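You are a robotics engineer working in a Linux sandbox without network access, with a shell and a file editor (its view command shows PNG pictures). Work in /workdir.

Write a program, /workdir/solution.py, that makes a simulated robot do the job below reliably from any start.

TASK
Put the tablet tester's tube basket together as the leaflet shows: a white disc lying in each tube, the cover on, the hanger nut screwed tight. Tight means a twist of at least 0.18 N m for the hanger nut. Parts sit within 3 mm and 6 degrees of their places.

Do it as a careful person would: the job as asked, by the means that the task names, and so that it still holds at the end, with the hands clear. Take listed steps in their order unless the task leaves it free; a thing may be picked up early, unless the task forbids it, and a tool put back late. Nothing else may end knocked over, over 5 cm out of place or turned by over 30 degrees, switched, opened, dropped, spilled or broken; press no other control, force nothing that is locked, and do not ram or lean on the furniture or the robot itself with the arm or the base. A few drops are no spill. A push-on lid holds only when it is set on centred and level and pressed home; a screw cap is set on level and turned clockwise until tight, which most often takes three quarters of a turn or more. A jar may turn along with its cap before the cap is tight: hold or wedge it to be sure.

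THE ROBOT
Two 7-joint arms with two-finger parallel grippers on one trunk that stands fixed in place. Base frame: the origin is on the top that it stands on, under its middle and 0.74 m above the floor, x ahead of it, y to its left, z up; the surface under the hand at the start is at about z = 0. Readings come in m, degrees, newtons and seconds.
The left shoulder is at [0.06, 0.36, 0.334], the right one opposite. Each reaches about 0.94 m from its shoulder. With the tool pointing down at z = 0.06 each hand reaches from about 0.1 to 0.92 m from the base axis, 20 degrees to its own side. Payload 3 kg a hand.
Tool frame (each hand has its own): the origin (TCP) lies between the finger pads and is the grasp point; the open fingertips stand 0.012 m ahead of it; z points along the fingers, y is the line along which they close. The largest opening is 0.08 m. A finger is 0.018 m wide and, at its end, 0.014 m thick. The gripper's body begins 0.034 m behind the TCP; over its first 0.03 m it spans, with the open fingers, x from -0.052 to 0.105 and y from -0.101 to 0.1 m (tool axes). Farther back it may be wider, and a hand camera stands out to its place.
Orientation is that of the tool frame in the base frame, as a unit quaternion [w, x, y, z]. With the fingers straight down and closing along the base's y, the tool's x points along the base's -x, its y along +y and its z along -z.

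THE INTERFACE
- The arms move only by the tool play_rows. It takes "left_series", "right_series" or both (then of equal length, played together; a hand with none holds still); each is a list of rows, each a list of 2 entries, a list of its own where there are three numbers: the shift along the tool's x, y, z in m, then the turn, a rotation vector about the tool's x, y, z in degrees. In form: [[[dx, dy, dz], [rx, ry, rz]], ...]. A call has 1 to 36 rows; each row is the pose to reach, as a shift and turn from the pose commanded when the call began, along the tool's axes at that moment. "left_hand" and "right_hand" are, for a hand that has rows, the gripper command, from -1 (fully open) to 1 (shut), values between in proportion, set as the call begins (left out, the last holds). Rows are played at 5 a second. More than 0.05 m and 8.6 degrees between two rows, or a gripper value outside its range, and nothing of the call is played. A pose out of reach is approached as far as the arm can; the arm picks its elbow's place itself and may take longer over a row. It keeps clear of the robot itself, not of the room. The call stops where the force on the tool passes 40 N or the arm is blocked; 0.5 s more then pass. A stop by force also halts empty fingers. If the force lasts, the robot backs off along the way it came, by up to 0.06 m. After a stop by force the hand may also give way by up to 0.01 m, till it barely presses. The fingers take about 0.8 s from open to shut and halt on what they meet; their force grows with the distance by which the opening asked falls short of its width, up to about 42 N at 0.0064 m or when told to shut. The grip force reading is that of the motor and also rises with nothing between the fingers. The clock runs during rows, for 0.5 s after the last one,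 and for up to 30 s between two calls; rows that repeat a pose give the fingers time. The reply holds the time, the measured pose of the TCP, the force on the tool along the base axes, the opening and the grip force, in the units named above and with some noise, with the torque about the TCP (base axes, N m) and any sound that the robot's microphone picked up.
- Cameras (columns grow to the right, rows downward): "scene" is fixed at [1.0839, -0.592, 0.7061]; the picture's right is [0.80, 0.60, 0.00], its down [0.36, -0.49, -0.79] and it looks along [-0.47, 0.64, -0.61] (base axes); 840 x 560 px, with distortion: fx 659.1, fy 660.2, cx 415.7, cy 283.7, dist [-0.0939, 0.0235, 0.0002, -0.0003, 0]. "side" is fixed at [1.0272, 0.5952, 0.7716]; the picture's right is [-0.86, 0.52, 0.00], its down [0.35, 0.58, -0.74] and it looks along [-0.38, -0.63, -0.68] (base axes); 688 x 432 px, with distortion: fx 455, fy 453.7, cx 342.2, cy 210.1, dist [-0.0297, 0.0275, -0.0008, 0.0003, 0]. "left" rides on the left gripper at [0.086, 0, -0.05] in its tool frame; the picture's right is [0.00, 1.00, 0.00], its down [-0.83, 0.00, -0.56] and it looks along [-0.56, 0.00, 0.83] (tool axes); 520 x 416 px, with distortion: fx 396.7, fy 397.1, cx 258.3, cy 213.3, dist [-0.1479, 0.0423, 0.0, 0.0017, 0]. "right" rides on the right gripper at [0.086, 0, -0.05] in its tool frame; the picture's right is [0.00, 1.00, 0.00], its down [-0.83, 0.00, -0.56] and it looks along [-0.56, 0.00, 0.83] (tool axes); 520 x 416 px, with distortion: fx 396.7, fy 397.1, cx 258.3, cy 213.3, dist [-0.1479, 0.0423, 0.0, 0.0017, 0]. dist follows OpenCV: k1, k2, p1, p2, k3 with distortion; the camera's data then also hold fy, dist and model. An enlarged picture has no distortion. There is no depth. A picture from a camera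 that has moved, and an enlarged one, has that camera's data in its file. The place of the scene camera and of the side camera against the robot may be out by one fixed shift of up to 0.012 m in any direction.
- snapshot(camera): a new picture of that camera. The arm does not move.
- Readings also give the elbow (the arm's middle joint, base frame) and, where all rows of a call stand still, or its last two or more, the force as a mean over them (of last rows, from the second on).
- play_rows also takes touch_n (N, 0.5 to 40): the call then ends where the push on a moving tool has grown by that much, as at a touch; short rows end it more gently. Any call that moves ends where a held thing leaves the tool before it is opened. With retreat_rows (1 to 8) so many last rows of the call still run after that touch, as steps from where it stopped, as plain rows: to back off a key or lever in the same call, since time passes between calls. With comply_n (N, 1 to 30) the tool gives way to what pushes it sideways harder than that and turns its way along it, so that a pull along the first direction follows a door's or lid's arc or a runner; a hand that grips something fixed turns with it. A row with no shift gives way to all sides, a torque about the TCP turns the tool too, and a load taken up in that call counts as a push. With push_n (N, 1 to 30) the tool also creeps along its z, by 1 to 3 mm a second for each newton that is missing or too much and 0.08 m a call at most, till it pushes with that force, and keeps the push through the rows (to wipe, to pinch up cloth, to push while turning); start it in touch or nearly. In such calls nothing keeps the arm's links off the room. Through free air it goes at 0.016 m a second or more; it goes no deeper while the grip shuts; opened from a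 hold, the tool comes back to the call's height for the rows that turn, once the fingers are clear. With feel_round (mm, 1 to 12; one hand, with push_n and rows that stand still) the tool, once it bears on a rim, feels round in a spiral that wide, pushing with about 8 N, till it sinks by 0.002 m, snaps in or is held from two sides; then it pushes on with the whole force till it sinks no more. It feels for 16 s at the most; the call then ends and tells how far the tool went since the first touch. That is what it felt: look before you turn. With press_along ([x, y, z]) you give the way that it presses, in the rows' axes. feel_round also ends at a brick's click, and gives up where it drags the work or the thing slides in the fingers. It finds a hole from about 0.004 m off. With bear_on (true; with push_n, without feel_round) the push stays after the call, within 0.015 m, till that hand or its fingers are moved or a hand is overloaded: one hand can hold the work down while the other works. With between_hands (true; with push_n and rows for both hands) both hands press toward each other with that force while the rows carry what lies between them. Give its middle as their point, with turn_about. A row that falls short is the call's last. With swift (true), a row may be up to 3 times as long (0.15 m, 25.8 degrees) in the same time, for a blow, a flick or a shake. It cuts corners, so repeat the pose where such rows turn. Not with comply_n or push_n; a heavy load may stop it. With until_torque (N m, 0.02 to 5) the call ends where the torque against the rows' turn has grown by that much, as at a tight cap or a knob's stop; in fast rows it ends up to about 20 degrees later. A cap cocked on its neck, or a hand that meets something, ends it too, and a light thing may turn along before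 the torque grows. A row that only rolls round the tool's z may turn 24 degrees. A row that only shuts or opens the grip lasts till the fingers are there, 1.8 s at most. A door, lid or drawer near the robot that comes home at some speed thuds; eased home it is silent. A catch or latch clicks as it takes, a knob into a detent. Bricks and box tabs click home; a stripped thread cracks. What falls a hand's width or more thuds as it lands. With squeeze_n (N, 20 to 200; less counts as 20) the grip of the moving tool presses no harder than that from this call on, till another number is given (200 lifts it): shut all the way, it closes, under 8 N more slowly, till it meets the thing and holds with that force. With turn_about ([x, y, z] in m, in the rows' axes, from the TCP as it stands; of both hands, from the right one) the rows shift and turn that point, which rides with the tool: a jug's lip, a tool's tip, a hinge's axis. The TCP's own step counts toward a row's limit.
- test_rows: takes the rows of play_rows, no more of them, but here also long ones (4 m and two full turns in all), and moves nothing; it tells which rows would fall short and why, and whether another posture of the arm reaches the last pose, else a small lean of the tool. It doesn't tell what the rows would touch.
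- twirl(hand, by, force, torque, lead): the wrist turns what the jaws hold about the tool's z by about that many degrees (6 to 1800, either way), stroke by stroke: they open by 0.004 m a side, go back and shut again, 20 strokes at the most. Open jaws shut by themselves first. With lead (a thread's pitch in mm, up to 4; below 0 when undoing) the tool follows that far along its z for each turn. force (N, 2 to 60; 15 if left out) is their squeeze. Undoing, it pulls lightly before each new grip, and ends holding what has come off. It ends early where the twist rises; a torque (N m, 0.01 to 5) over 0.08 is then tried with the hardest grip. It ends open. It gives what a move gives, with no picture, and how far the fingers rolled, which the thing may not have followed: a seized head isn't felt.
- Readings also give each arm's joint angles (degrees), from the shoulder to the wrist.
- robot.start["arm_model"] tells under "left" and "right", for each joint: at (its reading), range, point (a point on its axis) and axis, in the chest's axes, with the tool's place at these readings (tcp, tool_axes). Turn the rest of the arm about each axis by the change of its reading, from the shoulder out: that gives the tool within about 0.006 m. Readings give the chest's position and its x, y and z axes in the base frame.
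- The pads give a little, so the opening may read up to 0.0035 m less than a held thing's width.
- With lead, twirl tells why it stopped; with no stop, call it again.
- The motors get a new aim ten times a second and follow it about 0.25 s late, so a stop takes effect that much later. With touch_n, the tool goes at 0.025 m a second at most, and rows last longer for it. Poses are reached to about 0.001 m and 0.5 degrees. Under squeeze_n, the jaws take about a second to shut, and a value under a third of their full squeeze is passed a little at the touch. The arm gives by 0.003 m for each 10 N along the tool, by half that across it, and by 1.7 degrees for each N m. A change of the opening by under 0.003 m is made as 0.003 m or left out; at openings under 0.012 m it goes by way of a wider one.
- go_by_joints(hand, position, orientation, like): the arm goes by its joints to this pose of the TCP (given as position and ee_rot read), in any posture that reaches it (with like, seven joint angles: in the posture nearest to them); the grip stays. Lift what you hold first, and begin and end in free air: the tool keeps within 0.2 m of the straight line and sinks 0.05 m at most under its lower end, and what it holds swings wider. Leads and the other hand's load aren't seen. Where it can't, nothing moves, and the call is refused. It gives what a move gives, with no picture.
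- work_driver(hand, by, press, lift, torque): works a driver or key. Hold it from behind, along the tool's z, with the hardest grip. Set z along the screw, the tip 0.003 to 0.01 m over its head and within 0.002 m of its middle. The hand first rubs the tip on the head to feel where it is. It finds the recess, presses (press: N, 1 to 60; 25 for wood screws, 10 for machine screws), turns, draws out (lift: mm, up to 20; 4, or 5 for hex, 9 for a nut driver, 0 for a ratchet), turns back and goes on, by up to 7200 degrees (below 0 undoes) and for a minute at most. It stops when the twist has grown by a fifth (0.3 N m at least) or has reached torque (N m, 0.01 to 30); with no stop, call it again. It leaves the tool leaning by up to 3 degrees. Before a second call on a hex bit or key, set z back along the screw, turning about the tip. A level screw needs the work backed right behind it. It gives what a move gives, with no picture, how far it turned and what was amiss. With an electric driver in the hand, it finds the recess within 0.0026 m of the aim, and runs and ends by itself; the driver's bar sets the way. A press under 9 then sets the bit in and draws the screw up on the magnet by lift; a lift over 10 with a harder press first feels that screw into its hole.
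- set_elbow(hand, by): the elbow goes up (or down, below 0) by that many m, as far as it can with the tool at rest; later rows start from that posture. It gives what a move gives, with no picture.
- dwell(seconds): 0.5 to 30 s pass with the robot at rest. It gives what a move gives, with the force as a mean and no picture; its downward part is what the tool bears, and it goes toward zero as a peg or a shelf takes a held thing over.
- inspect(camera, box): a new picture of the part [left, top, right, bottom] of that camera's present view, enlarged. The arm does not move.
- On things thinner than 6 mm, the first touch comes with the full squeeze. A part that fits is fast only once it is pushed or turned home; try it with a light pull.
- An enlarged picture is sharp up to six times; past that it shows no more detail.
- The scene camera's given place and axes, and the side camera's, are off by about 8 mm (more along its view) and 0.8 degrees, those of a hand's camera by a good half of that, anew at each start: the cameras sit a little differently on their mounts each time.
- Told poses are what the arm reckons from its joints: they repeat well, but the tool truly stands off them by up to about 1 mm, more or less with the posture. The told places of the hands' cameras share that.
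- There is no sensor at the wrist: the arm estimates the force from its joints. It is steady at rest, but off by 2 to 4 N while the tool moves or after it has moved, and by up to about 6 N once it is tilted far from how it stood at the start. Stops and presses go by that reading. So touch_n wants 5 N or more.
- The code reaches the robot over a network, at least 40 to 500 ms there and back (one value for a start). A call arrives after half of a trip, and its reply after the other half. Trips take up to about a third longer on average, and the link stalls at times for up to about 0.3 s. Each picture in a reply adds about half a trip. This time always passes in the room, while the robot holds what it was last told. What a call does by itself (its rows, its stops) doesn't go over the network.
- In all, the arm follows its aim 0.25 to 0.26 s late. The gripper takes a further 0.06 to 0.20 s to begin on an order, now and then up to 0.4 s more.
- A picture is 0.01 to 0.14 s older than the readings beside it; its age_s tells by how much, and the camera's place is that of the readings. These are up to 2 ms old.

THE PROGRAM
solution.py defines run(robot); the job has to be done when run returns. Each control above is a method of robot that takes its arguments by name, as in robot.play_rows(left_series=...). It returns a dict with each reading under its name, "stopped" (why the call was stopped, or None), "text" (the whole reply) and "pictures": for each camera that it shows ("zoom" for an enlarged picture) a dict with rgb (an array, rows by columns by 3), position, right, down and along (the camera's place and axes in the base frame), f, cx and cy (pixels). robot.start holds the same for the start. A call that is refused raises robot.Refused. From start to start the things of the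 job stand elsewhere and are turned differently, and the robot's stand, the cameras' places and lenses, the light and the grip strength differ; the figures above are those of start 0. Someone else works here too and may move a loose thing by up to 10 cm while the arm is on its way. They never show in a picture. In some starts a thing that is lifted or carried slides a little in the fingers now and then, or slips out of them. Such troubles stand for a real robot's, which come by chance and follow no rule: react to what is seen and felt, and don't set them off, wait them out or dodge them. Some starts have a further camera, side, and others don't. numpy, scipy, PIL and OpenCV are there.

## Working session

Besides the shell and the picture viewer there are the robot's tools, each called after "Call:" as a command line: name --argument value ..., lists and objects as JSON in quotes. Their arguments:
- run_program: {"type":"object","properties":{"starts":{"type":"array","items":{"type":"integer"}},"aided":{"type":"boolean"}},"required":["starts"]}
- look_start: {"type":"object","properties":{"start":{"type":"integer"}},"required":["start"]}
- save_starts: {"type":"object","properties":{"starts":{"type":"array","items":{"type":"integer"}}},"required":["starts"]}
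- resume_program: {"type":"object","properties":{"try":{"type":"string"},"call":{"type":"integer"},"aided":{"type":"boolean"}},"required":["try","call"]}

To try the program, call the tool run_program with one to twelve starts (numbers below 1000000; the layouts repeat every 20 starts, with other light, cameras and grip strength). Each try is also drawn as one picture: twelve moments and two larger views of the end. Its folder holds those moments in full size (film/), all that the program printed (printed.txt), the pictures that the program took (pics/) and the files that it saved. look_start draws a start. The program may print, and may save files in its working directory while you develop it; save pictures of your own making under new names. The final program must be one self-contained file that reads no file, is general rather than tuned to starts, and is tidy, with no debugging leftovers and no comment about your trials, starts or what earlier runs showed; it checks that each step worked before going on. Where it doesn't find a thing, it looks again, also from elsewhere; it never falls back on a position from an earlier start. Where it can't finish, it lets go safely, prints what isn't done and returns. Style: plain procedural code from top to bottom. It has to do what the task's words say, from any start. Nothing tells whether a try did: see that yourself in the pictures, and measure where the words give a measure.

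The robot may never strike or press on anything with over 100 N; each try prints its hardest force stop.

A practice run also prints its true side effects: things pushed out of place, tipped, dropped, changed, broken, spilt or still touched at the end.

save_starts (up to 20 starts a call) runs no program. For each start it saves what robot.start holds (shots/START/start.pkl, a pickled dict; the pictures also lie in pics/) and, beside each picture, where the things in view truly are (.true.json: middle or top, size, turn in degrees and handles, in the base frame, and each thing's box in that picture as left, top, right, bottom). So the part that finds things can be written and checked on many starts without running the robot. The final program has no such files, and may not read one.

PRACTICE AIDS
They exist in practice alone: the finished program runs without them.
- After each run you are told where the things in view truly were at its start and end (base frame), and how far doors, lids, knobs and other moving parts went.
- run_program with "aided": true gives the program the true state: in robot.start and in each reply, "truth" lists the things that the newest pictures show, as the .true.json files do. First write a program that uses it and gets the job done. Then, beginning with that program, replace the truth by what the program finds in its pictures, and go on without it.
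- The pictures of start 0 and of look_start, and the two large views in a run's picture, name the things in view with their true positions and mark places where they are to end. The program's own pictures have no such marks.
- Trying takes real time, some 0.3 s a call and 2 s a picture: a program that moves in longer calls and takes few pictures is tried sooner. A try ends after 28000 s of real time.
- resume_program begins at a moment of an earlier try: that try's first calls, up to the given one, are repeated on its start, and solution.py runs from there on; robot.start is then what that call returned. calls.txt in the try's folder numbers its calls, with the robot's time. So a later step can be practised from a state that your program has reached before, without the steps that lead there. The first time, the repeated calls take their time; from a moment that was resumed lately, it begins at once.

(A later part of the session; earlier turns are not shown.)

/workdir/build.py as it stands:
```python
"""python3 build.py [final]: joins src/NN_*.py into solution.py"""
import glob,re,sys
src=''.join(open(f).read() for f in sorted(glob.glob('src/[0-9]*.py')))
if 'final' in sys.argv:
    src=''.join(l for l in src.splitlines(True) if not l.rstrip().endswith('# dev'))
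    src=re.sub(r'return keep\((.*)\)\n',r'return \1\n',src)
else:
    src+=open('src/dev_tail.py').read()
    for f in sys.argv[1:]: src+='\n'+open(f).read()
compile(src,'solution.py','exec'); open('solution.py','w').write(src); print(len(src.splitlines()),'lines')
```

View /workdir/v/a.png

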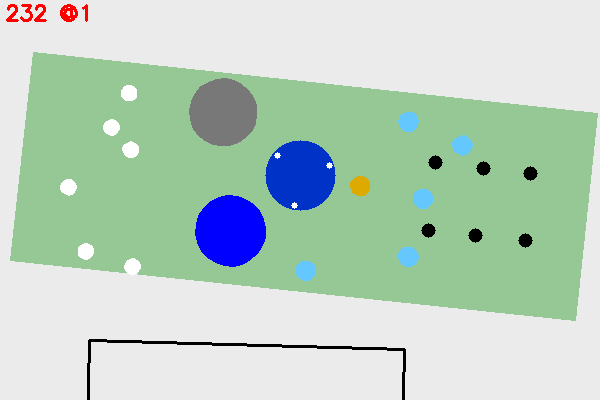

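```bash
cd /workdir; pkill -f cover.py; ls; wc -l src/*; python3 build.py final; diff final_0930.py solution.py; python3 build.py
```

```text
all_truth.txt
bench.py
build.py
cal.pkl
cover.py
dat.py
dims.py
dry.py
dry_rand.txt
dry_real.txt
dv.py
ed.py
final_0930.py
furn.pkl
furn.py
furn2.pkl
gr.py
heldset.py
joints.pkl
layouts.pkl
lg.sh
mont.py
nuts.pkl
other.pkl
pics
rs.sh
runs
shots
sm.sh
solution.py
src
src_bak_0130
src_bak_0240
src_bak_0330
src_bak_0520
src_bak_0650
src_bak_0900
start0
t.py
t1.py
t10.py
t11.py
t12.py
t13.py
t14.py
t15.py
t17.py
t18.py
t19.py
t2.py
t20.py
t21.py
t22.py
t23.py
t24.py
t25.py
t26.py
t27.py
t28.py
t29.py
t3.py
t30.py
t31.py
t32.py
t33.py
t34.py
t35.py
t36.py
t4.py
t5.py
t6.py
t7.py
t8.py
t9.py
tr.sh
v
vis.py
    99 src/00_head.py
   101 src/10_models.py
   227 src/20_fit.py
    37 src/30_calib.py
   360 src/35_detect.py
   293 src/40_arm.py
   104 src/50_look.py
   466 src/60_handle.py
   376 src/70_build.py
   203 src/90_run.py
    11 src/b1.txt
    27 src/b2.txt
    58 src/dev_tail.py
    26 src/exp_dev.py
    25 src/p2.py
    41 src/p3.py
    13 src/p4.py
    43 src/probe_lib.py
    29 src/resume_dev.py
  2539 total
2234 lines
827a828
> WIDEST = 0.08            # the fingers' largest opening
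1058c1059
<     points = [hand_points(opening)[0][::3] for opening in ([opening_of(hand)] if held else [0.02, 0.05, 0.08])]
---
>     points = [hand_points(opening)[0][::3] for opening in ([opening_of(hand)] if held else [0.02, 0.05, WIDEST])]
1298c1299
<         opening = width_of(part["kind"], invert(tool) @ part["pose"]) + extra
---
>         opening = min(width_of(part["kind"], invert(tool) @ part["pose"]) + extra, WIDEST)
1371c1372
<     if kind in ("nut", "spacer", "disc") and abs(tilt_of(pose) - 90.0) < 10.0:
---
>     if kind not in ("plate", "cover") and abs(tilt_of(pose) - 90.0) < 10.0:
2324 lines
```

```bash
cd /workdir; cat src/00_head.py src/10_models.py
```

```text
"""Put the disintegration tube basket together: spacer, guide plate, six tubes, six discs, cover, hanger nut.

The hand cameras survey the table and are calibrated on the basket's base. Every part is measured by fitting the
edges of its model to enlarged pictures, once where it lies and once more in the fingers. Parts that lie or lean are
first stood upright on the mat. Lengths are in metres and angles in degrees unless a name says otherwise.
"""
import cv2
import numpy as np
from scipy import ndimage
from scipy.spatial.transform import Rotation

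MM = 0.001
UP = np.array([0.0, 0.0, 1.0])
HANDS = ("left", "right")
SIDE = {"left": 1.0, "right": -1.0}
S = {}  # all that is known during one run


class Trouble(Exception):
    """A step went wrong in a way that a fresh look and another attempt may mend."""


# ---------------------------------------------------------------- geometry

def unit(v):
    v = np.asarray(v, float)
    return v / np.maximum(np.linalg.norm(v, axis=-1, keepdims=True), 1e-12)


def norm(v):
    return float(np.linalg.norm(v))


def heading(degrees):
    a = np.radians(degrees)
    return np.stack([np.cos(a), np.sin(a), 0.0 * a], axis=-1)


def bearing(v):
    return float(np.degrees(np.arctan2(v[1], v[0])))


def wrap(degrees, period=360.0):
    return (degrees + period / 2) % period - period / 2


def angle_between(a, b):
    return float(np.degrees(np.arccos(np.clip(unit(a) @ unit(b), -1.0, 1.0))))


def turn(axis, degrees):
    return Rotation.from_rotvec(unit(axis) * np.radians(degrees)).as_matrix()


def swing(a, b):
    """The smallest rotation that takes direction a to direction b."""
    axis = np.cross(unit(a), unit(b))
    if norm(axis) < 1e-9:
        axis = np.cross(a, [0.6, 0.8, 0.0])
    return turn(axis, angle_between(a, b))


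def frame(position, rotation=None):
    T = np.eye(4)
    T[:3, 3] = position
    if rotation is not None:
        T[:3, :3] = rotation
    return T


def invert(T):
    return frame(-T[:3, :3].T @ T[:3, 3], T[:3, :3].T)


def carry(T, points):
    return np.asarray(points, float) @ T[:3, :3].T + T[:3, 3]


def shifted(T, shift):
    return frame(T[:3, 3] + shift, T[:3, :3])


def spun(T, degrees):
    """T turned about its own z axis."""
    return T @ frame([0, 0, 0], turn(UP, degrees))


def nudged(T, step):
    """T shifted by step[:3] and turned about its own origin by the rotation vector step[3:] (radians)."""
    return frame(T[:3, 3] + step[:3], Rotation.from_rotvec(step[3:]).as_matrix() @ T[:3, :3])


def difference(T, T0):
    """The step that nudges T0 to T."""
    return np.r_[T[:3, 3] - T0[:3, 3], Rotation.from_matrix(T[:3, :3] @ T0[:3, :3].T).as_rotvec()]


def tilt_of(T):
    return angle_between(T[:3, 2], UP)


# ---------------------------------------------------------------- the parts

MAT_TOP = 9.0 * MM
LEAFLET = (0.42, 0.297, 25.0)                            # its width, its height and how far it leans back
WALL_END, WALL_GAP = 0.40, 0.235                         # the partition: where it ends, and how far it is from the mat
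RING = 31.0 * MM * heading(60.0 * np.arange(6))          # the tubes' places round the post
RODS = 41.0 * MM * heading(90.0 + 120.0 * np.arange(3))
AXIS = np.zeros((1, 3))
SCATTER = np.r_[AXIS, 5 * MM * heading(60.0 * np.arange(6)), 10 * MM * heading(30.0 * np.arange(12))]
HOLES = np.r_[AXIS, 6.0 * MM * heading(90.0 * np.arange(4))]  # through a disc
ROUNDING = 1.2 * MM                                      # the radius of the nut's edges


def circles(centres, z, r, rule):
    """Circular edges, given in mm. The rule tells from where the edge shows: see edge_shows."""
    return [(c[0], c[1], z * MM, r * MM, rule) for c in centres]


def pillars(centres, z0, z1, r):
    return [(c[0], c[1], z0 * MM, z1 * MM, r * MM) for c in centres]


def solid(centres, z0, z1, r, holes=(), hole_r=0.0):
    return [(c[0], c[1], z0 * MM, z1 * MM, r * MM, holes, hole_r * MM) for c in centres]


# Each model stands on z = 0 of its own frame: circular edges, pillars whose sides show, and solids that hide edges.
MODELS = {
    "base": dict(
        circles=circles(RING, 11.75, 13.2, "near lip") + circles(RING, 6.0, 13.33, "far foot")
        + circles(AXIS, 12.25, 47.0, "far top") + circles(AXIS, 108.0, 2.0, "top") + circles(RODS, 66.0, 0.75, "top"),
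        pillars=pillars(AXIS, 20.0, 106.0, 2.96) + pillars(RODS, 20.0, 61.0, 1.95),
        solids=solid(AXIS, 6.0, 11.5, 46.5, RING, 13.7) + solid(AXIS, 12.0, 106.0, 2.8) + solid(RODS, 12.0, 63.0, 1.8),
        height=108.0 * MM, radius=47.0 * MM),
    "plate": dict(
        circles=circles(RING, 4.9, 13.2, "near lip") + circles(RING, 0.4, 13.35, "far foot")
        + circles(AXIS, 5.25, 46.95, "far top") + circles(AXIS, 0.5, 46.8, "near foot")
        + circles(AXIS, 19.7, 11.0, "near top") + circles(AXIS, 19.3, 3.35, "near lip")
        + circles(RODS, 4.9, 2.37, "near lip"),
        pillars=pillars(AXIS, 7.0, 19.0, 11.0),
        solids=solid(AXIS, 0.5, 4.8, 46.3, RING, 13.7) + solid(AXIS, 6.0, 19.2, 10.6, AXIS, 4.5),
        height=20.0 * MM, radius=47.0 * MM),
    "cover": dict(
        circles=circles(AXIS, 1.45, 45.0, "top") + circles(AXIS, 14.1, 9.0, "far top")
        + circles(AXIS, 14.5, 3.32, "top"),
        pillars=pillars(AXIS, 3.0, 13.0, 8.95),
        solids=solid(AXIS, 2.0, 13.8, 8.6, AXIS, 4.0),
        height=14.5 * MM, radius=45.0 * MM),
    "spacer": dict(
        circles=circles(AXIS, 35.5, 7.97, "top rim") + circles(AXIS, 34.7, 3.35, "near lip")
        + circles(AXIS, 0.6, 7.97, "foot rim"),
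        pillars=pillars(AXIS, 1.0, 35.0, 7.97), solids=[], height=36.0 * MM, radius=8.0 * MM),
    "tube": dict(
        circles=circles(AXIS, 77.2, 12.87, "top rim") + circles(AXIS, 77.2, 10.9, "top")
        + circles(AXIS, 0.3, 12.87, "foot rim") + circles(AXIS, 0.3, 10.9, "underside"),
        pillars=pillars(AXIS, 2.0, 75.5, 12.87), solids=[], height=77.5 * MM, radius=12.9 * MM),
    "disc": dict(
        circles=circles(AXIS, 9.0, 10.35, "top rim") + circles(AXIS, 0.5, 10.35, "foot rim"),
        pillars=pillars(AXIS, 1.0, 8.5, 10.35), solids=[], height=9.5 * MM, radius=10.35 * MM),
    "nut": dict(
        circles=circles(AXIS, 12.7, 11.6, "top outline") + circles(AXIS, 1.25, 11.6, "foot outline"),
        pillars=pillars(AXIS, 1.5, 12.5, 12.95) + pillars(AXIS, 20.0, 25.5, 3.0),
        solids=solid(AXIS, 0.6, 13.3, 11.9) + solid(AXIS, 13.0, 18.0, 6.0) + solid(AXIS, 18.0, 28.0, 2.2)
        + solid(AXIS, 29.0, 43.0, 5.5),
        height=44.0 * MM, radius=12.9 * MM, brass=True),
}
TUBE_MOUTH = dict(MODELS["tube"], circles=MODELS["tube"]["circles"][:2], pillars=[])
DISC_FACE = dict(MODELS["disc"], pillars=[], circles=circles(HOLES, 9.5, 0.85, "top") + circles(AXIS, 9.5, 9.8, "top")
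                 + circles(AXIS, 0.55, 10.35, "near foot"))
STEPS = ([("spacer", 0), ("plate", 0)] + [(kind, k) for kind in ("tube", "disc") for k in range(6)]
         + [("cover", 0), ("nut", 0)])
SEAT_HEIGHTS = {"spacer": 13.0, "plate": 49.0, "tube": 6.0, "disc": 6.0, "cover": 83.5, "nut": 98.0}


def has(kind):
    """Whether a part of this kind is on the basket."""
    return (kind, 0) in S["fitted"]


def seat_of(kind, number):
    """A part's place in the base's frame."""
    return frame(SEAT_HEIGHTS[kind] * MM * UP + (RING[number] if kind in ("tube", "disc") else 0.0))


def basket_model():
    """The edges of the base with all that has been put on it, but for the parts that lie too deep to show well."""
    whole = dict(circles=[], pillars=[], solids=[])
    for kind, seat in [("base", np.eye(4))] + [(kind, seat_of(kind, number)) for kind, number in S["fitted"]]:
        x, y, z = seat[:3, 3]
        model = MODELS[kind]
        if kind not in ("disc", "spacer"):
            whole["circles"] += [(a + x, b + y, c + z, *rest) for a, b, c, *rest in model["circles"]]
            whole["pillars"] += [(a + x, b + y, c + z, d + z, r) for a, b, c, d, r in model["pillars"]]
            whole["solids"] += [(a + x, b + y, c + z, d + z, *rest) for a, b, c, d, *rest in model["solids"]]
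        if kind == "spacer":
            whole["solids"] += solid(AXIS, 13.0, 49.0, 8.3)
        if kind == "cover":
            whole["solids"] += solid(AXIS, 83.0, 84.0, 44.3)
    return whole
```

```bash
cd /workdir; cat src/60_handle.py
```

```text
# ---------------------------------------------------------------- taking parts up and standing them upright

# The width that the fingers close on, the height of the top of that stretch, and how far down it they reach.
GRIPS = {kind: np.array(sizes) * MM for kind, sizes in dict(
    spacer=(16.0, 36.0, 12.0), plate=(22.0, 20.0, 8.5), tube=(25.8, 77.5, 7.0), disc=(20.7, 9.5, 5.5),
    cover=(18.0, 14.5, 9.0), nut=(25.8, 14.0, 12.0)).items()}
# The tilt at which a part may be let go and still comes to stand.
RIGHTS_ITSELF = {"tube": 1.0, "spacer": 6.0, "disc": 38.0, "nut": 26.0, "plate": 10.0, "cover": 10.0}
SQUEEZE, HARD_SQUEEZE = 25.0, 40.0


def other_end_up(kind, pose):
    return pose @ frame(MODELS[kind]["height"] * UP, turn([1, 0, 0], 180.0))


def fit_loose(kind, poses, views):
    """The pose of a loose part that fits the views best, and its support in each view alone, averaged."""
    model, prior = MODELS[kind], stiffness(5 * MM, 1.5 * MM, 8.0, 8.0)
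    pose = best_fit(model, poses, views, 3.5 * MM, prior, 0.45 * MM)[0]
    pose = fit(model, pose, views, 1.5 * MM, prior)[0]
    if pose[2, 2] < 0 and kind in ("disc", "spacer", "tube"):
        pose = other_end_up(kind, pose)
    if tilt_of(pose) < 4.0 and abs(pose[2, 3] - ground(pose[:3, 3])) < 2.5 * MM:
        pose = fit(model, level(pose, pose[2, 3]), views, 1.0 * MM, stiffness(3 * MM, 0.6 * MM, 0.1, 3.0))[0]
    return pose, agreement(model, pose, views)


def measure(hand, part):
    """Find a part's pose exactly, from two sides."""
    kind, start, middle = part["kind"], part["pose"], middle_of(part["kind"], part["pose"])
    views = views_round(hand, middle, carry(start, part_points(kind)), 2, but=part)
    spins = (0.0, 60.0) if kind == "plate" else (0.0,)
    poses = [spun(start, spin) for spin in spins]
    pose, support = fit_loose(kind, poses + ([] if kind == "plate" else resting_poses(kind, middle)), views)
    if support < 0.8:
        poses = [nudged(spun(pose, spin), np.r_[rise * MM * UP, np.radians(4.0) * way])
                 for spin in spins for rise in (-2, 0, 2) for way in np.r_[AXIS, heading(60.0 * np.arange(6))]]
        if kind in ("tube", "spacer") and tilt_of(pose) > 50.0:
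            poses += one_end_up(kind, resting(kind, middle, heading(bearing(pose[:3, 2])))) + one_end_up(kind, pose)
        for step in SCATTER:
            poses.append(shifted(start, step))
            if kind in ("disc", "nut", "spacer"):
                poses += resting_poses(kind, middle + step)
        pose, support = max((pose, support), fit_loose(kind, poses, views), key=lambda found: found[1])
    log("measure", hand, kind, support, pose[:3, 3] * 1e3, "tilt", tilt_of(pose), "moved", (middle_of(kind, pose) - middle) * 1e3, against(kind, pose))  # dev
    if support < (0.52 if kind == "tube" else 0.6):
        S["mistaken"].append((kind, middle))
        raise Trouble(f"the {kind} is not where it was seen")
    part["pose"] = pose


def endwise(in_hand):
    """Whether the fingers close on a part's two ends."""
    return abs(in_hand[1, 2]) > 0.7


def width_of(kind, in_hand):
    return MODELS[kind]["height"] if endwise(in_hand) else GRIPS[kind][0]


def backed(tool, distance):
    return tool @ frame([0.0, 0.0, -distance])


def hover_over(part, tool):
    """The pose from which the fingers go straight on to a grip, with their tips still clear of the part."""
    clear = TIP + 10 * MM - carry(invert(tool) @ part["pose"], part_points(part["kind"]))[:, 2].min()
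    return backed(tool, np.clip(clear, 0.02, 0.045))


def in_sight(hand, tool, part):
    """Whether the camera has a free view of a part from a little above this grip."""
    eye, middle = (backed(tool, 0.025) @ S["mount"][hand])[:3, 3], middle_of(part["kind"], part["pose"])
    sight = np.linspace(middle + 0.012 * unit(eye - middle), eye, 24)
    return room_at(sight, obstacles(but=part), floor=False).min() > 8 * MM


def grip_room(hand, part, tool, arm_gap):
    """The opening with which the fingers can reach round a part here, and a score for the room left; or None."""
    cylinders = obstacles(but=part)
    if part["kind"] in ("plate", "cover"):
        cylinders.append((part["pose"], *bulk_of(part["kind"])[0]))
    for extra in (14 * MM, 8 * MM):
        opening = min(width_of(part["kind"], invert(tool) @ part["pose"]) + extra, WIDEST)
        pads, rest = np.min([hand_room(backed(tool, back), opening, cylinders) for back in (0.0, 0.012, 0.03)], axis=0)
        if min(pads, rest) > 0:
            hover = hover_over(part, tool)
            arm = min(arm_room(hand, pose) for pose in (tool, hover, lifted(hand, hover, TRAVEL + 0.07)))
            score = (min(pads, 3 * MM) * 3 + min(rest, 12 * MM) + min(arm, ARM_GAP) + extra / 2) / MM
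            return (opening, score + 5.0 * in_sight(hand, tool, part)) if arm > arm_gap else None
    return None


def effort_to(hand, tool):
    """A small cost for turning the wrist far, or towards the end of its range."""
    yaw = angles_of(hand, tool)[0]
    middle = azimuth(hand, tool[:3, 3]) - 45.0 * SIDE[hand]
    return abs(yaw - angles_of(hand, S["tool"][hand])[0]) / 60 + (abs(yaw - middle) / 70) ** 2


def grip_from_above(hand, part):
    """The best grip along the part's axis, which serves to put it in its place: (tool pose, opening) or None."""
    _, top, depth = GRIPS[part["kind"]]
    pose, options = part["pose"], []
    if tilt_of(pose) > 50.0:
        return None
    for yaw in range(-180, 180, 15):
        tool = frame(carry(pose, (top - depth + TIP) * UP), swing(UP, pose[:3, 2]) @ posture(yaw))
        room = grip_room(hand, part, tool, LEAST_ARM_GAP / 2)
        if room:
            options.append((effort_to(hand, tool) - room[1], tool, room[0]))
    return min(options, key=lambda option: option[0])[1:] if options else None


def set_down_pose(kind, in_hand, place, yaw, pitch, gap=0.0):
    """The tool pose at which a held part is over the place, with its lowest point so far above the mat."""
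    turned = frame([0, 0, 0], posture(yaw, pitch)) @ in_hand
    lowest = carry(turned, part_points(kind))[:, 2].min()
    return frame(np.r_[place[:2] - middle_of(kind, turned)[:2], MAT_TOP + gap - lowest], posture(yaw, pitch))


def upright_pitch(in_hand):
    """The tool's pitch at which a part held from the side stands upright."""
    return -np.degrees(np.arctan2(-in_hand[0, 2], -in_hand[2, 2]))


def righting(kind, in_hand):
    """The pitch and the gap at which a part held from the side is best let go, and a cost for that; or None."""
    if endwise(in_hand):
        return None
    upright = upright_pitch(in_hand)
    points, gaps = hand_points(GRIPS[kind][0] + 10 * MM)
    options = []
    for tilt in np.arange(0.0, RIGHTS_ITSELF[kind] + 0.1, 2.0):
        pitch = upright - np.sign(upright) * tilt
        heights = carry(set_down_pose(kind, in_hand, np.zeros(3), 0.0, pitch), points)[:, 2]
        gap = max(0.0, (MAT_TOP + gaps + 0.3 * MM - heights).max())
        if abs(pitch) < 66.0 and gap < (3 * MM if kind == "disc" else 0.5 * MM):
            options.append((tilt / RIGHTS_ITSELF[kind] * 10 + 2 * gap / MM + max(0.0, abs(pitch) - 45) / 4, pitch, gap))
    return min(options) if options else None


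def stands(part):
    return tilt_of(part["pose"]) <= 20.0


def approaches(part):
    """The ways to put the pads on a part: its pose, the tool's orientation, the height of a spot on the part's axis,
    and where that spot lies across and along the pads (mm)."""
    kind, pose = part["kind"], part["pose"]
    if stands(part):
        _, top, depth = GRIPS[kind]
        for yaw in range(-180, 180, 15):
            for pitch in (0, -15, 15, -24, 30, 42):
                yield pose, swing(UP, pose[:3, 2]) @ posture(yaw, pitch), top - depth, -5 * np.sign(pitch), TIP / MM
        return
    if kind not in ("plate", "cover") and abs(tilt_of(pose) - 90.0) < 10.0:
        for yaw in bearing(pose[:3, 2]) + np.array([90.0, -90.0]):
            for pitch in (0, -15, 15, 30):
                yield pose, posture(yaw, pitch), MODELS[kind]["height"] / 2, 0, 7
    heights = {"tube": (0.066, 0.058), "spacer": (0.028,), "disc": (4.75 * MM,), "nut": (7 * MM,)}.get(kind, ())
    for pose in [pose] + ([] if kind == "nut" else [other_end_up(kind, pose)]):
        for yaw in bearing(pose[:3, 2]) + np.array([0.0, 180.0]):
            for pitch in (-24, -16, -8, 0, 10, 20, 30, 38, 45):
                for height in heights:
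                    for across, along in ((0, 4), (0, 7), (-4, 5), (4, 5), (-5, 8), (5, 8), (0, 9.5), (0, 11)):
                        yield pose, posture(yaw, pitch), height, across, along


def grips_to_move(hand, part):
    """Grips with which a part can be moved, best first: (tool pose, opening, pose in hand, righting or None)."""
    options = []
    for pose, rotation, height, across, along in approaches(part):
        tool = frame(carry(pose, height * UP) - rotation @ [across * MM, 0.0, along * MM], rotation)
        in_hand = invert(tool) @ pose
        room = grip_room(hand, part, tool, LEAST_ARM_GAP) if in_hand[2, 2] < 0.2 or part["kind"] == "nut" else None
        if room:
            way, lean = righting(part["kind"], in_hand), abs(angles_of(hand, tool)[1])
            cost = (way[0] if way else 100 + lean + 30 * endwise(in_hand)) + stands(part) * lean / 3
            cost += (abs(across) + along - room[1]) / 2
            options.append((cost + effort_to(hand, tool), (tool, room[0], in_hand, way)))
    return [grip for _, grip in sorted(options, key=lambda option: option[0])]


def from_basket(place):
    return np.linalg.norm(place[..., :2] - S["basket"][:2, 3], axis=-1)


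def free_places(hand, but, shunned):
    """Places on the mat with room all round, away from the basket and the shunned parts; the handiest first."""
    pose, half = S["mat"]
    places = carry(pose, [[x, y, 0.0] for x in np.arange(0.04 - half[0], half[0] - 0.035, 0.025)
                          for y in np.arange(0.04 - half[1], half[1] - 0.035, 0.03)])
    low = room_at(places + 5 * MM * UP, obstacles(but), floor=False)
    high = room_at(places + 0.06 * UP, obstacles(but), floor=False)
    cost = (np.linalg.norm(places[:, :2] - [0.56, 0.22 * SIDE[hand]], axis=1) - 3 * np.minimum(low, 0.05)
            - 2 * np.minimum(high, 0.11))
    return [places[k] for k in np.argsort(cost) if low[k] > 0.028 and from_basket(places[k]) > 0.15
            and all(norm(places[k] - part["pose"][:3, 3]) > 0.14 for part in shunned)]


def plan_set_down(hand, part, in_hand, pitch, gap, then=lambda part: True, shunned=()):
    """A tool pose at which to let go of a part on a free place, or None. The part as it would be there has to
    satisfy the test."""
    kind, cylinders = part["kind"], obstacles(but=part)
    open_hand = hand_points(width_of(kind, in_hand) + 12 * MM)[0][::2]
    for place in free_places(hand, part, shunned)[:40]:
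        tools = [set_down_pose(kind, in_hand, place, yaw, pitch, gap) for yaw in range(-180, 180, 20)]
        for tool in sorted(tools, key=lambda tool: effort_to(hand, tool)):
            ways = (tool, backed(tool, 0.04), shifted(tool, 0.15 * UP))
            points = np.concatenate([carry(way, open_hand) for way in ways[:2]])
            if (room_at(points, cylinders, floor=False).min() > 12 * MM and all(arm_fits(hand, way) for way in ways)
                    and room_at(carry(tool @ in_hand, part_points(kind)), cylinders, floor=False).min() > 12 * MM
                    and then(dict(part, pose=tool @ in_hand))):
                return tool
    return None


def grips(hand):
    """Whether the fingers stand as wide as the part that they should hold."""
    held = S["held"][hand]
    return abs(opening_of(hand) - width_of(held["kind"], held["in hand"]) + 1.0 * MM) < 3.0 * MM


def check_grip(hand):
    if not grips(hand):
        raise Trouble(f"the {S['held'][hand]['kind']} is not in the fingers")


def close_on(hand, kind, pose, squeeze=SQUEEZE):
    set_fingers(hand, 0.0, squeeze_n=squeeze)
    in_hand = invert(S["tool"][hand]) @ pose
    middle = carry(in_hand, MODELS[kind]["height"] / 2 * UP) if endwise(in_hand) else middle_of(kind, in_hand)
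    in_hand[1, 3] -= middle[1]
    S["held"][hand] = {"kind": kind, "in hand": in_hand, "as gripped": in_hand, "down": -S["tool"][hand][2, :3],
                       "pitch": angles_of(hand, S["tool"][hand])[1]}
    log("gripped", opening_of(hand) * 1e3, S["now"][hand + "_finger_force"], "in hand", in_hand[:3, 3] * 1e3, in_hand[:3, 2])  # dev
    check_grip(hand)


def take(hand, part, tool, opening):
    """Grip a part, after a last look from just above it, and lift it."""
    kind, pose, hover = part["kind"], part["pose"], hover_over(part, tool)
    travel(hand, hover, **{hand + "_hand": 1.0 - opening / 0.04})
    view = look_at(hand, carry(pose, part_points(kind)))
    seen, support = fit(MODELS[kind], pose, [view], 2.5 * MM, stiffness(2 * MM, 0.3 * MM, 0.2, 1.0))
    shift = middle_of(kind, seen) - middle_of(kind, pose)
    log("take", hand, kind, support, "shift", shift * 1e3, "angles", angles_of(hand, tool), "open", opening * 1e3)  # dev
    if support < 0.4 or norm(shift) > 4 * MM:
        if in_sight(hand, tool, part):
            raise Trouble(f"the {kind} is no longer where it was")
        seen, shift = pose, np.zeros(3)
    if norm(shift) > 0.7 * MM:
        move(hand, shifted(hover, shift))
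    move(hand, shifted(tool, shift), pace=0.4, touch_n=8.0)
    S["parts"] = [other for other in S["parts"] if other is not part]
    close_on(hand, kind, seen)
    move(hand, shifted(S["aim"][hand], 0.03 * UP), pace=0.4)
    check_grip(hand)


def find_holes(view, pose, reach):
    """The pose, shifted within reach in the plane of its top and spun, at which a disc's five dark holes show best."""
    cell, spins = 0.25 * MM, np.arange(0.0, 90.0, 5.0)
    steps = np.arange(-int(reach / cell) - 40, int(reach / cell) + 41) * cell
    face = np.stack(np.broadcast_arrays(steps[None, :], steps[:, None], MODELS["disc"]["height"]), axis=-1)
    patch = cv2.GaussianBlur(sample(colours_of(view).mean(axis=2), project(view, carry(pose, face))[0]), (0, 0), 1.5)
    around = [np.roll(patch, np.round(step[:2]).astype(int), (0, 1)) for step in 8.0 * heading(45.0 * np.arange(8))]
    dark = np.sqrt(np.clip(1.0 - patch / (np.sort(around, axis=0)[1] + 0.02), 0.0, 0.25)).astype(np.float32)
    patterns = np.array([HOLES @ turn(UP, spin).T for spin in spins])[..., :2]
    shifts = np.stack(np.meshgrid(steps[40:-40], steps[40:-40]), axis=-1).reshape(-1, 2)
    spots = (patterns + shifts[:, None, None] - steps[0]) / cell
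    found = sample(cv2.GaussianBlur(dark, (0, 0), 1.0), spots).mean(axis=2)
    k, j = np.unravel_index(found.argmax(), found.shape)
    return pose @ frame(np.r_[shifts[k], 0.0], turn(UP, spins[j]))


def see_disc(view, poses, reach):
    """Find a disc by its face, near one of these poses. Gives its pose and the support for that."""
    for _ in range(4):
        poses = [find_holes(view, pose, reach) for pose in poses]
        pose, support = best_fit(DISC_FACE, poses, [view], 1.0 * MM, stiffness(5 * MM, 5 * MM, 8.0, 8.0), 0.2 * MM)
        poses, reach = [pose], 1.0 * MM
    return pose, support


def swung(tool, pose, degrees):
    """The pose of a held part after it has swung between the pads."""
    pivot = tool @ frame(8 * MM * UP)
    return pivot @ frame([0, 0, 0], turn([0, 1, 0], degrees)) @ invert(pivot) @ pose


def see_held_disc(view, expected):
    """One picture tells the distance less well than the grip does, so the grip has a say in that where they agree."""
    tool = view["tool"]
    pose, support = see_disc(view, [expected], 1.5 * MM)
    if support < 0.8:
        slid, backing = see_disc(view, [swung(tool, expected, degrees) for degrees in range(-30, 31, 10)], 9 * MM)
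        pose, support = (slid, backing) if backing > support + 0.05 else (pose, support)
    sight = unit(middle_of("disc", pose) - camera_of(view)[:3, 3])
    astray = (carry(expected, 7 * MM * UP) - carry(pose, 7 * MM * UP)) @ tool[:3, 0] / (sight @ tool[:3, 0])
    log("astray", astray * 1e3)  # dev
    return shifted(pose, 0.6 * astray * sight * (abs(astray) < 2.0 * MM)), support


def see_held_part(view, held, expected):
    """Try the pose in which the part was gripped; if that fits badly, those to which it may have sunk or swung."""
    tool, model = view["tool"], MODELS[held["kind"]]
    axes = np.kron(np.eye(2), tool[:3, :3])
    prior = axes @ np.diag(np.r_[1.0 * MM, 0.7 * MM, 1.0 * MM, np.radians([0.7, 1.5, 1.0])] ** -2) @ axes.T
    pose, support = fit(model, expected, [view], 2.0 * MM, prior)
    if support < 0.75 or norm(difference(pose, expected)[:3]) > 2.0 * MM:
        ways = [-UP] + [way for way in [tool[:3, :3] @ held["down"]] if angle_between(way, -UP) > 15.0]
        sinkings = np.r_[-2.5, 0.0, 2.5, 5.0, 8.0, np.arange(11.0, model["height"] / MM / 3, 3.0)] * MM
        poses = [swung(tool, shifted(expected, sinking * way), degrees) for way in ways for sinking in sinkings
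                 for degrees in (0, -4, 4, -9, 9, -16, 16)]
        if held["kind"] == "plate":
            poses = [spun(pose, spin) for pose in poses[7:28:7] for spin in range(-9, 10, 3)] + poses
        slid, backing = best_fit(model, poses, [view], 2.0 * MM, prior, 0.35 * MM)
        log("slid?", held["kind"], support, backing, (axes.T @ difference(slid, expected)) * [1e3, 1e3, 1e3, 57.3, 57.3, 57.3])  # dev
        if backing > support + 0.08:
            pose, support, held["as gripped"] = slid, backing, invert(tool) @ slid
    return pose, support


def see_held(hand, view):
    """Find how the part now sits in the fingers."""
    check_grip(hand)
    held, tool = S["held"][hand], view["tool"]
    kind, expected = held["kind"], tool @ held["as gripped"]
    facing = expected[:3, 2] @ unit(camera_of(view)[:3, 3] - expected[:3, 3])
    if kind == "disc" and abs(facing) > 0.3:
        pose, support = see_held_disc(view, expected if facing > 0 else other_end_up(kind, expected))
        pose = pose if facing > 0 else other_end_up(kind, pose)
    else:
        pose, support = see_held_part(view, held, expected)
    log("held", kind, support, "change", (np.kron(np.eye(2), tool[:3, :3]).T @ difference(pose, expected)) * [1e3, 1e3, 1e3, 57.3, 57.3, 57.3])  # dev
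    if support < (0.55 if kind == "disc" and abs(facing) > 0.3 else 0.4):
        raise Trouble(f"the {kind} can't be made out in the fingers")
    held["in hand"] = invert(tool) @ pose


def held_points(hand):
    held = S["held"][hand]
    return carry(S["tool"][hand] @ held["in hand"], part_points(held["kind"]))


def let_go(hand, extra=10 * MM):
    """Open the fingers and draw them back."""
    set_fingers(hand, opening_of(hand) + extra)
    S["held"][hand] = None
    move(hand, backed(S["aim"][hand], 0.035), pace=0.4)


def set_down(hand, tool, gap):
    """Put the held part on the mat at this tool pose. Gives the pose in which it was let go."""
    held = S["held"][hand]
    place, (yaw, pitch, _) = middle_of(held["kind"], tool @ held["in hand"]), angles_of(hand, tool)
    travel(hand, shifted(tool, 0.02 * UP))
    see_held(hand, look_at(hand, held_points(hand)))
    tool = set_down_pose(held["kind"], held["in hand"], place, yaw, pitch, gap)
    lower(hand, tool, 6.0)
    pose = S["tool"][hand] @ held["in hand"]
    let_go(hand)
    return pose


def stand_aside(hand, part, shunned=()):
    """Stand a part upright on a free place of the mat; or, where the hand can't get at it the right way for that, lay
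    it down where it can. Gives whether it was moved."""
    kind, ways = part["kind"], grips_to_move(hand, part)
    standing, lying = [grip for grip in ways if grip[3]], [grip for grip in ways if not grip[3]]
    for tool, opening, in_hand, way in standing[:4] + lying[:2]:
        if way:
            pitch, gap, then = way[1], way[2], lambda there: True
        else:
            pitch, gap = angles_of(hand, tool)[1], 0.0
            if not endwise(in_hand):
                pitch += np.sign(upright_pitch(in_hand) - pitch) * max(0.0, tilt_of(part["pose"]) - 90.0)
            then = lambda there: any(grip[3] for grip in grips_to_move(hand, there))
        S["parts"] = [other for other in S["parts"] if other is not part]
        down = plan_set_down(hand, part, in_hand, pitch, gap, then, shunned)
        S["parts"].append(part)
        if down is not None:
            log("stand aside", hand, kind, len(ways), "way", way, "in hand", in_hand[:3, 3] * 1e3, "down", down[:3, 3] * 1e3, angles_of(hand, down))  # dev
            take(hand, part, tool, opening)
            pose = set_down(hand, down, gap)
            part["pose"] = resting(kind, middle_of(kind, pose)) if way else pose
            S["parts"].append(part)
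            return True
    return False


def put_down(hand):
    """Get rid of what a hand holds: stand it on a free place of the mat."""
    held = S["held"][hand]
    part = dict(kind=held["kind"], support=1.0)
    way = righting(held["kind"], held["in hand"])
    pitch, gap = way[1:] if way else (held["pitch"], 0.0)
    tool = plan_set_down(hand, part, held["in hand"], pitch, gap)
    if tool is None:
        raise Trouble(f"there is nowhere to put the {held['kind']} down")
    S["parts"].append(dict(part, pose=set_down(hand, tool, gap)))


def hands_for(part):
    return HANDS if part["pose"][1, 3] > 0 else HANDS[::-1]


def within_grasp(part):
    """Whether a hand can get at a part as it lies."""
    return any(grip_from_above(hand, part) for hand in hands_for(part)) or any(
        grips_to_move(hand, part) for hand in hands_for(part))


def set_aside(part):
    """Move a part, which has been measured, to a free place; or else a neighbour that keeps the hands from it."""
    if any(stand_aside(hand, part) for hand in hands_for(part)):
        return
    distance = lambda other: norm(middle_of(other["kind"], other["pose"]) - middle_of(part["kind"], part["pose"]))
    neighbours = sorted([other for other in S["parts"] if other is not part and distance(other) < 0.16], key=distance)
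    helpful, parts = [], S["parts"]
    for other in neighbours:
        S["parts"] = [one for one in parts if one is not other]
        helpful.append(within_grasp(part))
    S["parts"] = [part]
    hopeless = not within_grasp(part)
    S["parts"] = parts
    for _, other in [] if hopeless else sorted(zip(helpful, neighbours), key=lambda pair: not pair[0]):
        if within_grasp(other):
            measure(hands_for(other)[0], other)
            if any(stand_aside(hand, other, shunned) for shunned in ([part], []) for hand in hands_for(other)):
                return
    raise Trouble(f"no hand can get at the {part['kind']}")


def fetch(part):
    """Get a part into a hand, gripped along its axis. Gives the hand."""
    for _ in range(6):
        measure(hands_for(part)[0], part)
        for hand in hands_for(part):
            grip = grip_from_above(hand, part)
            if grip:
                take(hand, part, *grip)
                return hand
        set_aside(part)
    raise Trouble(f"the {part['kind']} can't be taken up")


def hemmed_in(part):
    """Whether the basket, once it has its full height, may keep the hands from a part."""
    near = 0.19 if not stands(part) else 0.0 if part["kind"] in ("plate", "tube") else 0.11
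    return part["kind"] != "plate" and from_basket(middle_of(part["kind"], part["pose"])) < near


def clear_round_basket():
    """Move away what lies too near the basket, while it is still low."""
    for _ in range(12):
        near = [part for part in S["parts"] if hemmed_in(part) and part["support"] > 0.5]
        part = next((part for part in near if within_grasp(part)), near[0] if near else None)
        if part is None:
            return
        measure(hands_for(part)[0], part)
        set_aside(part)
```

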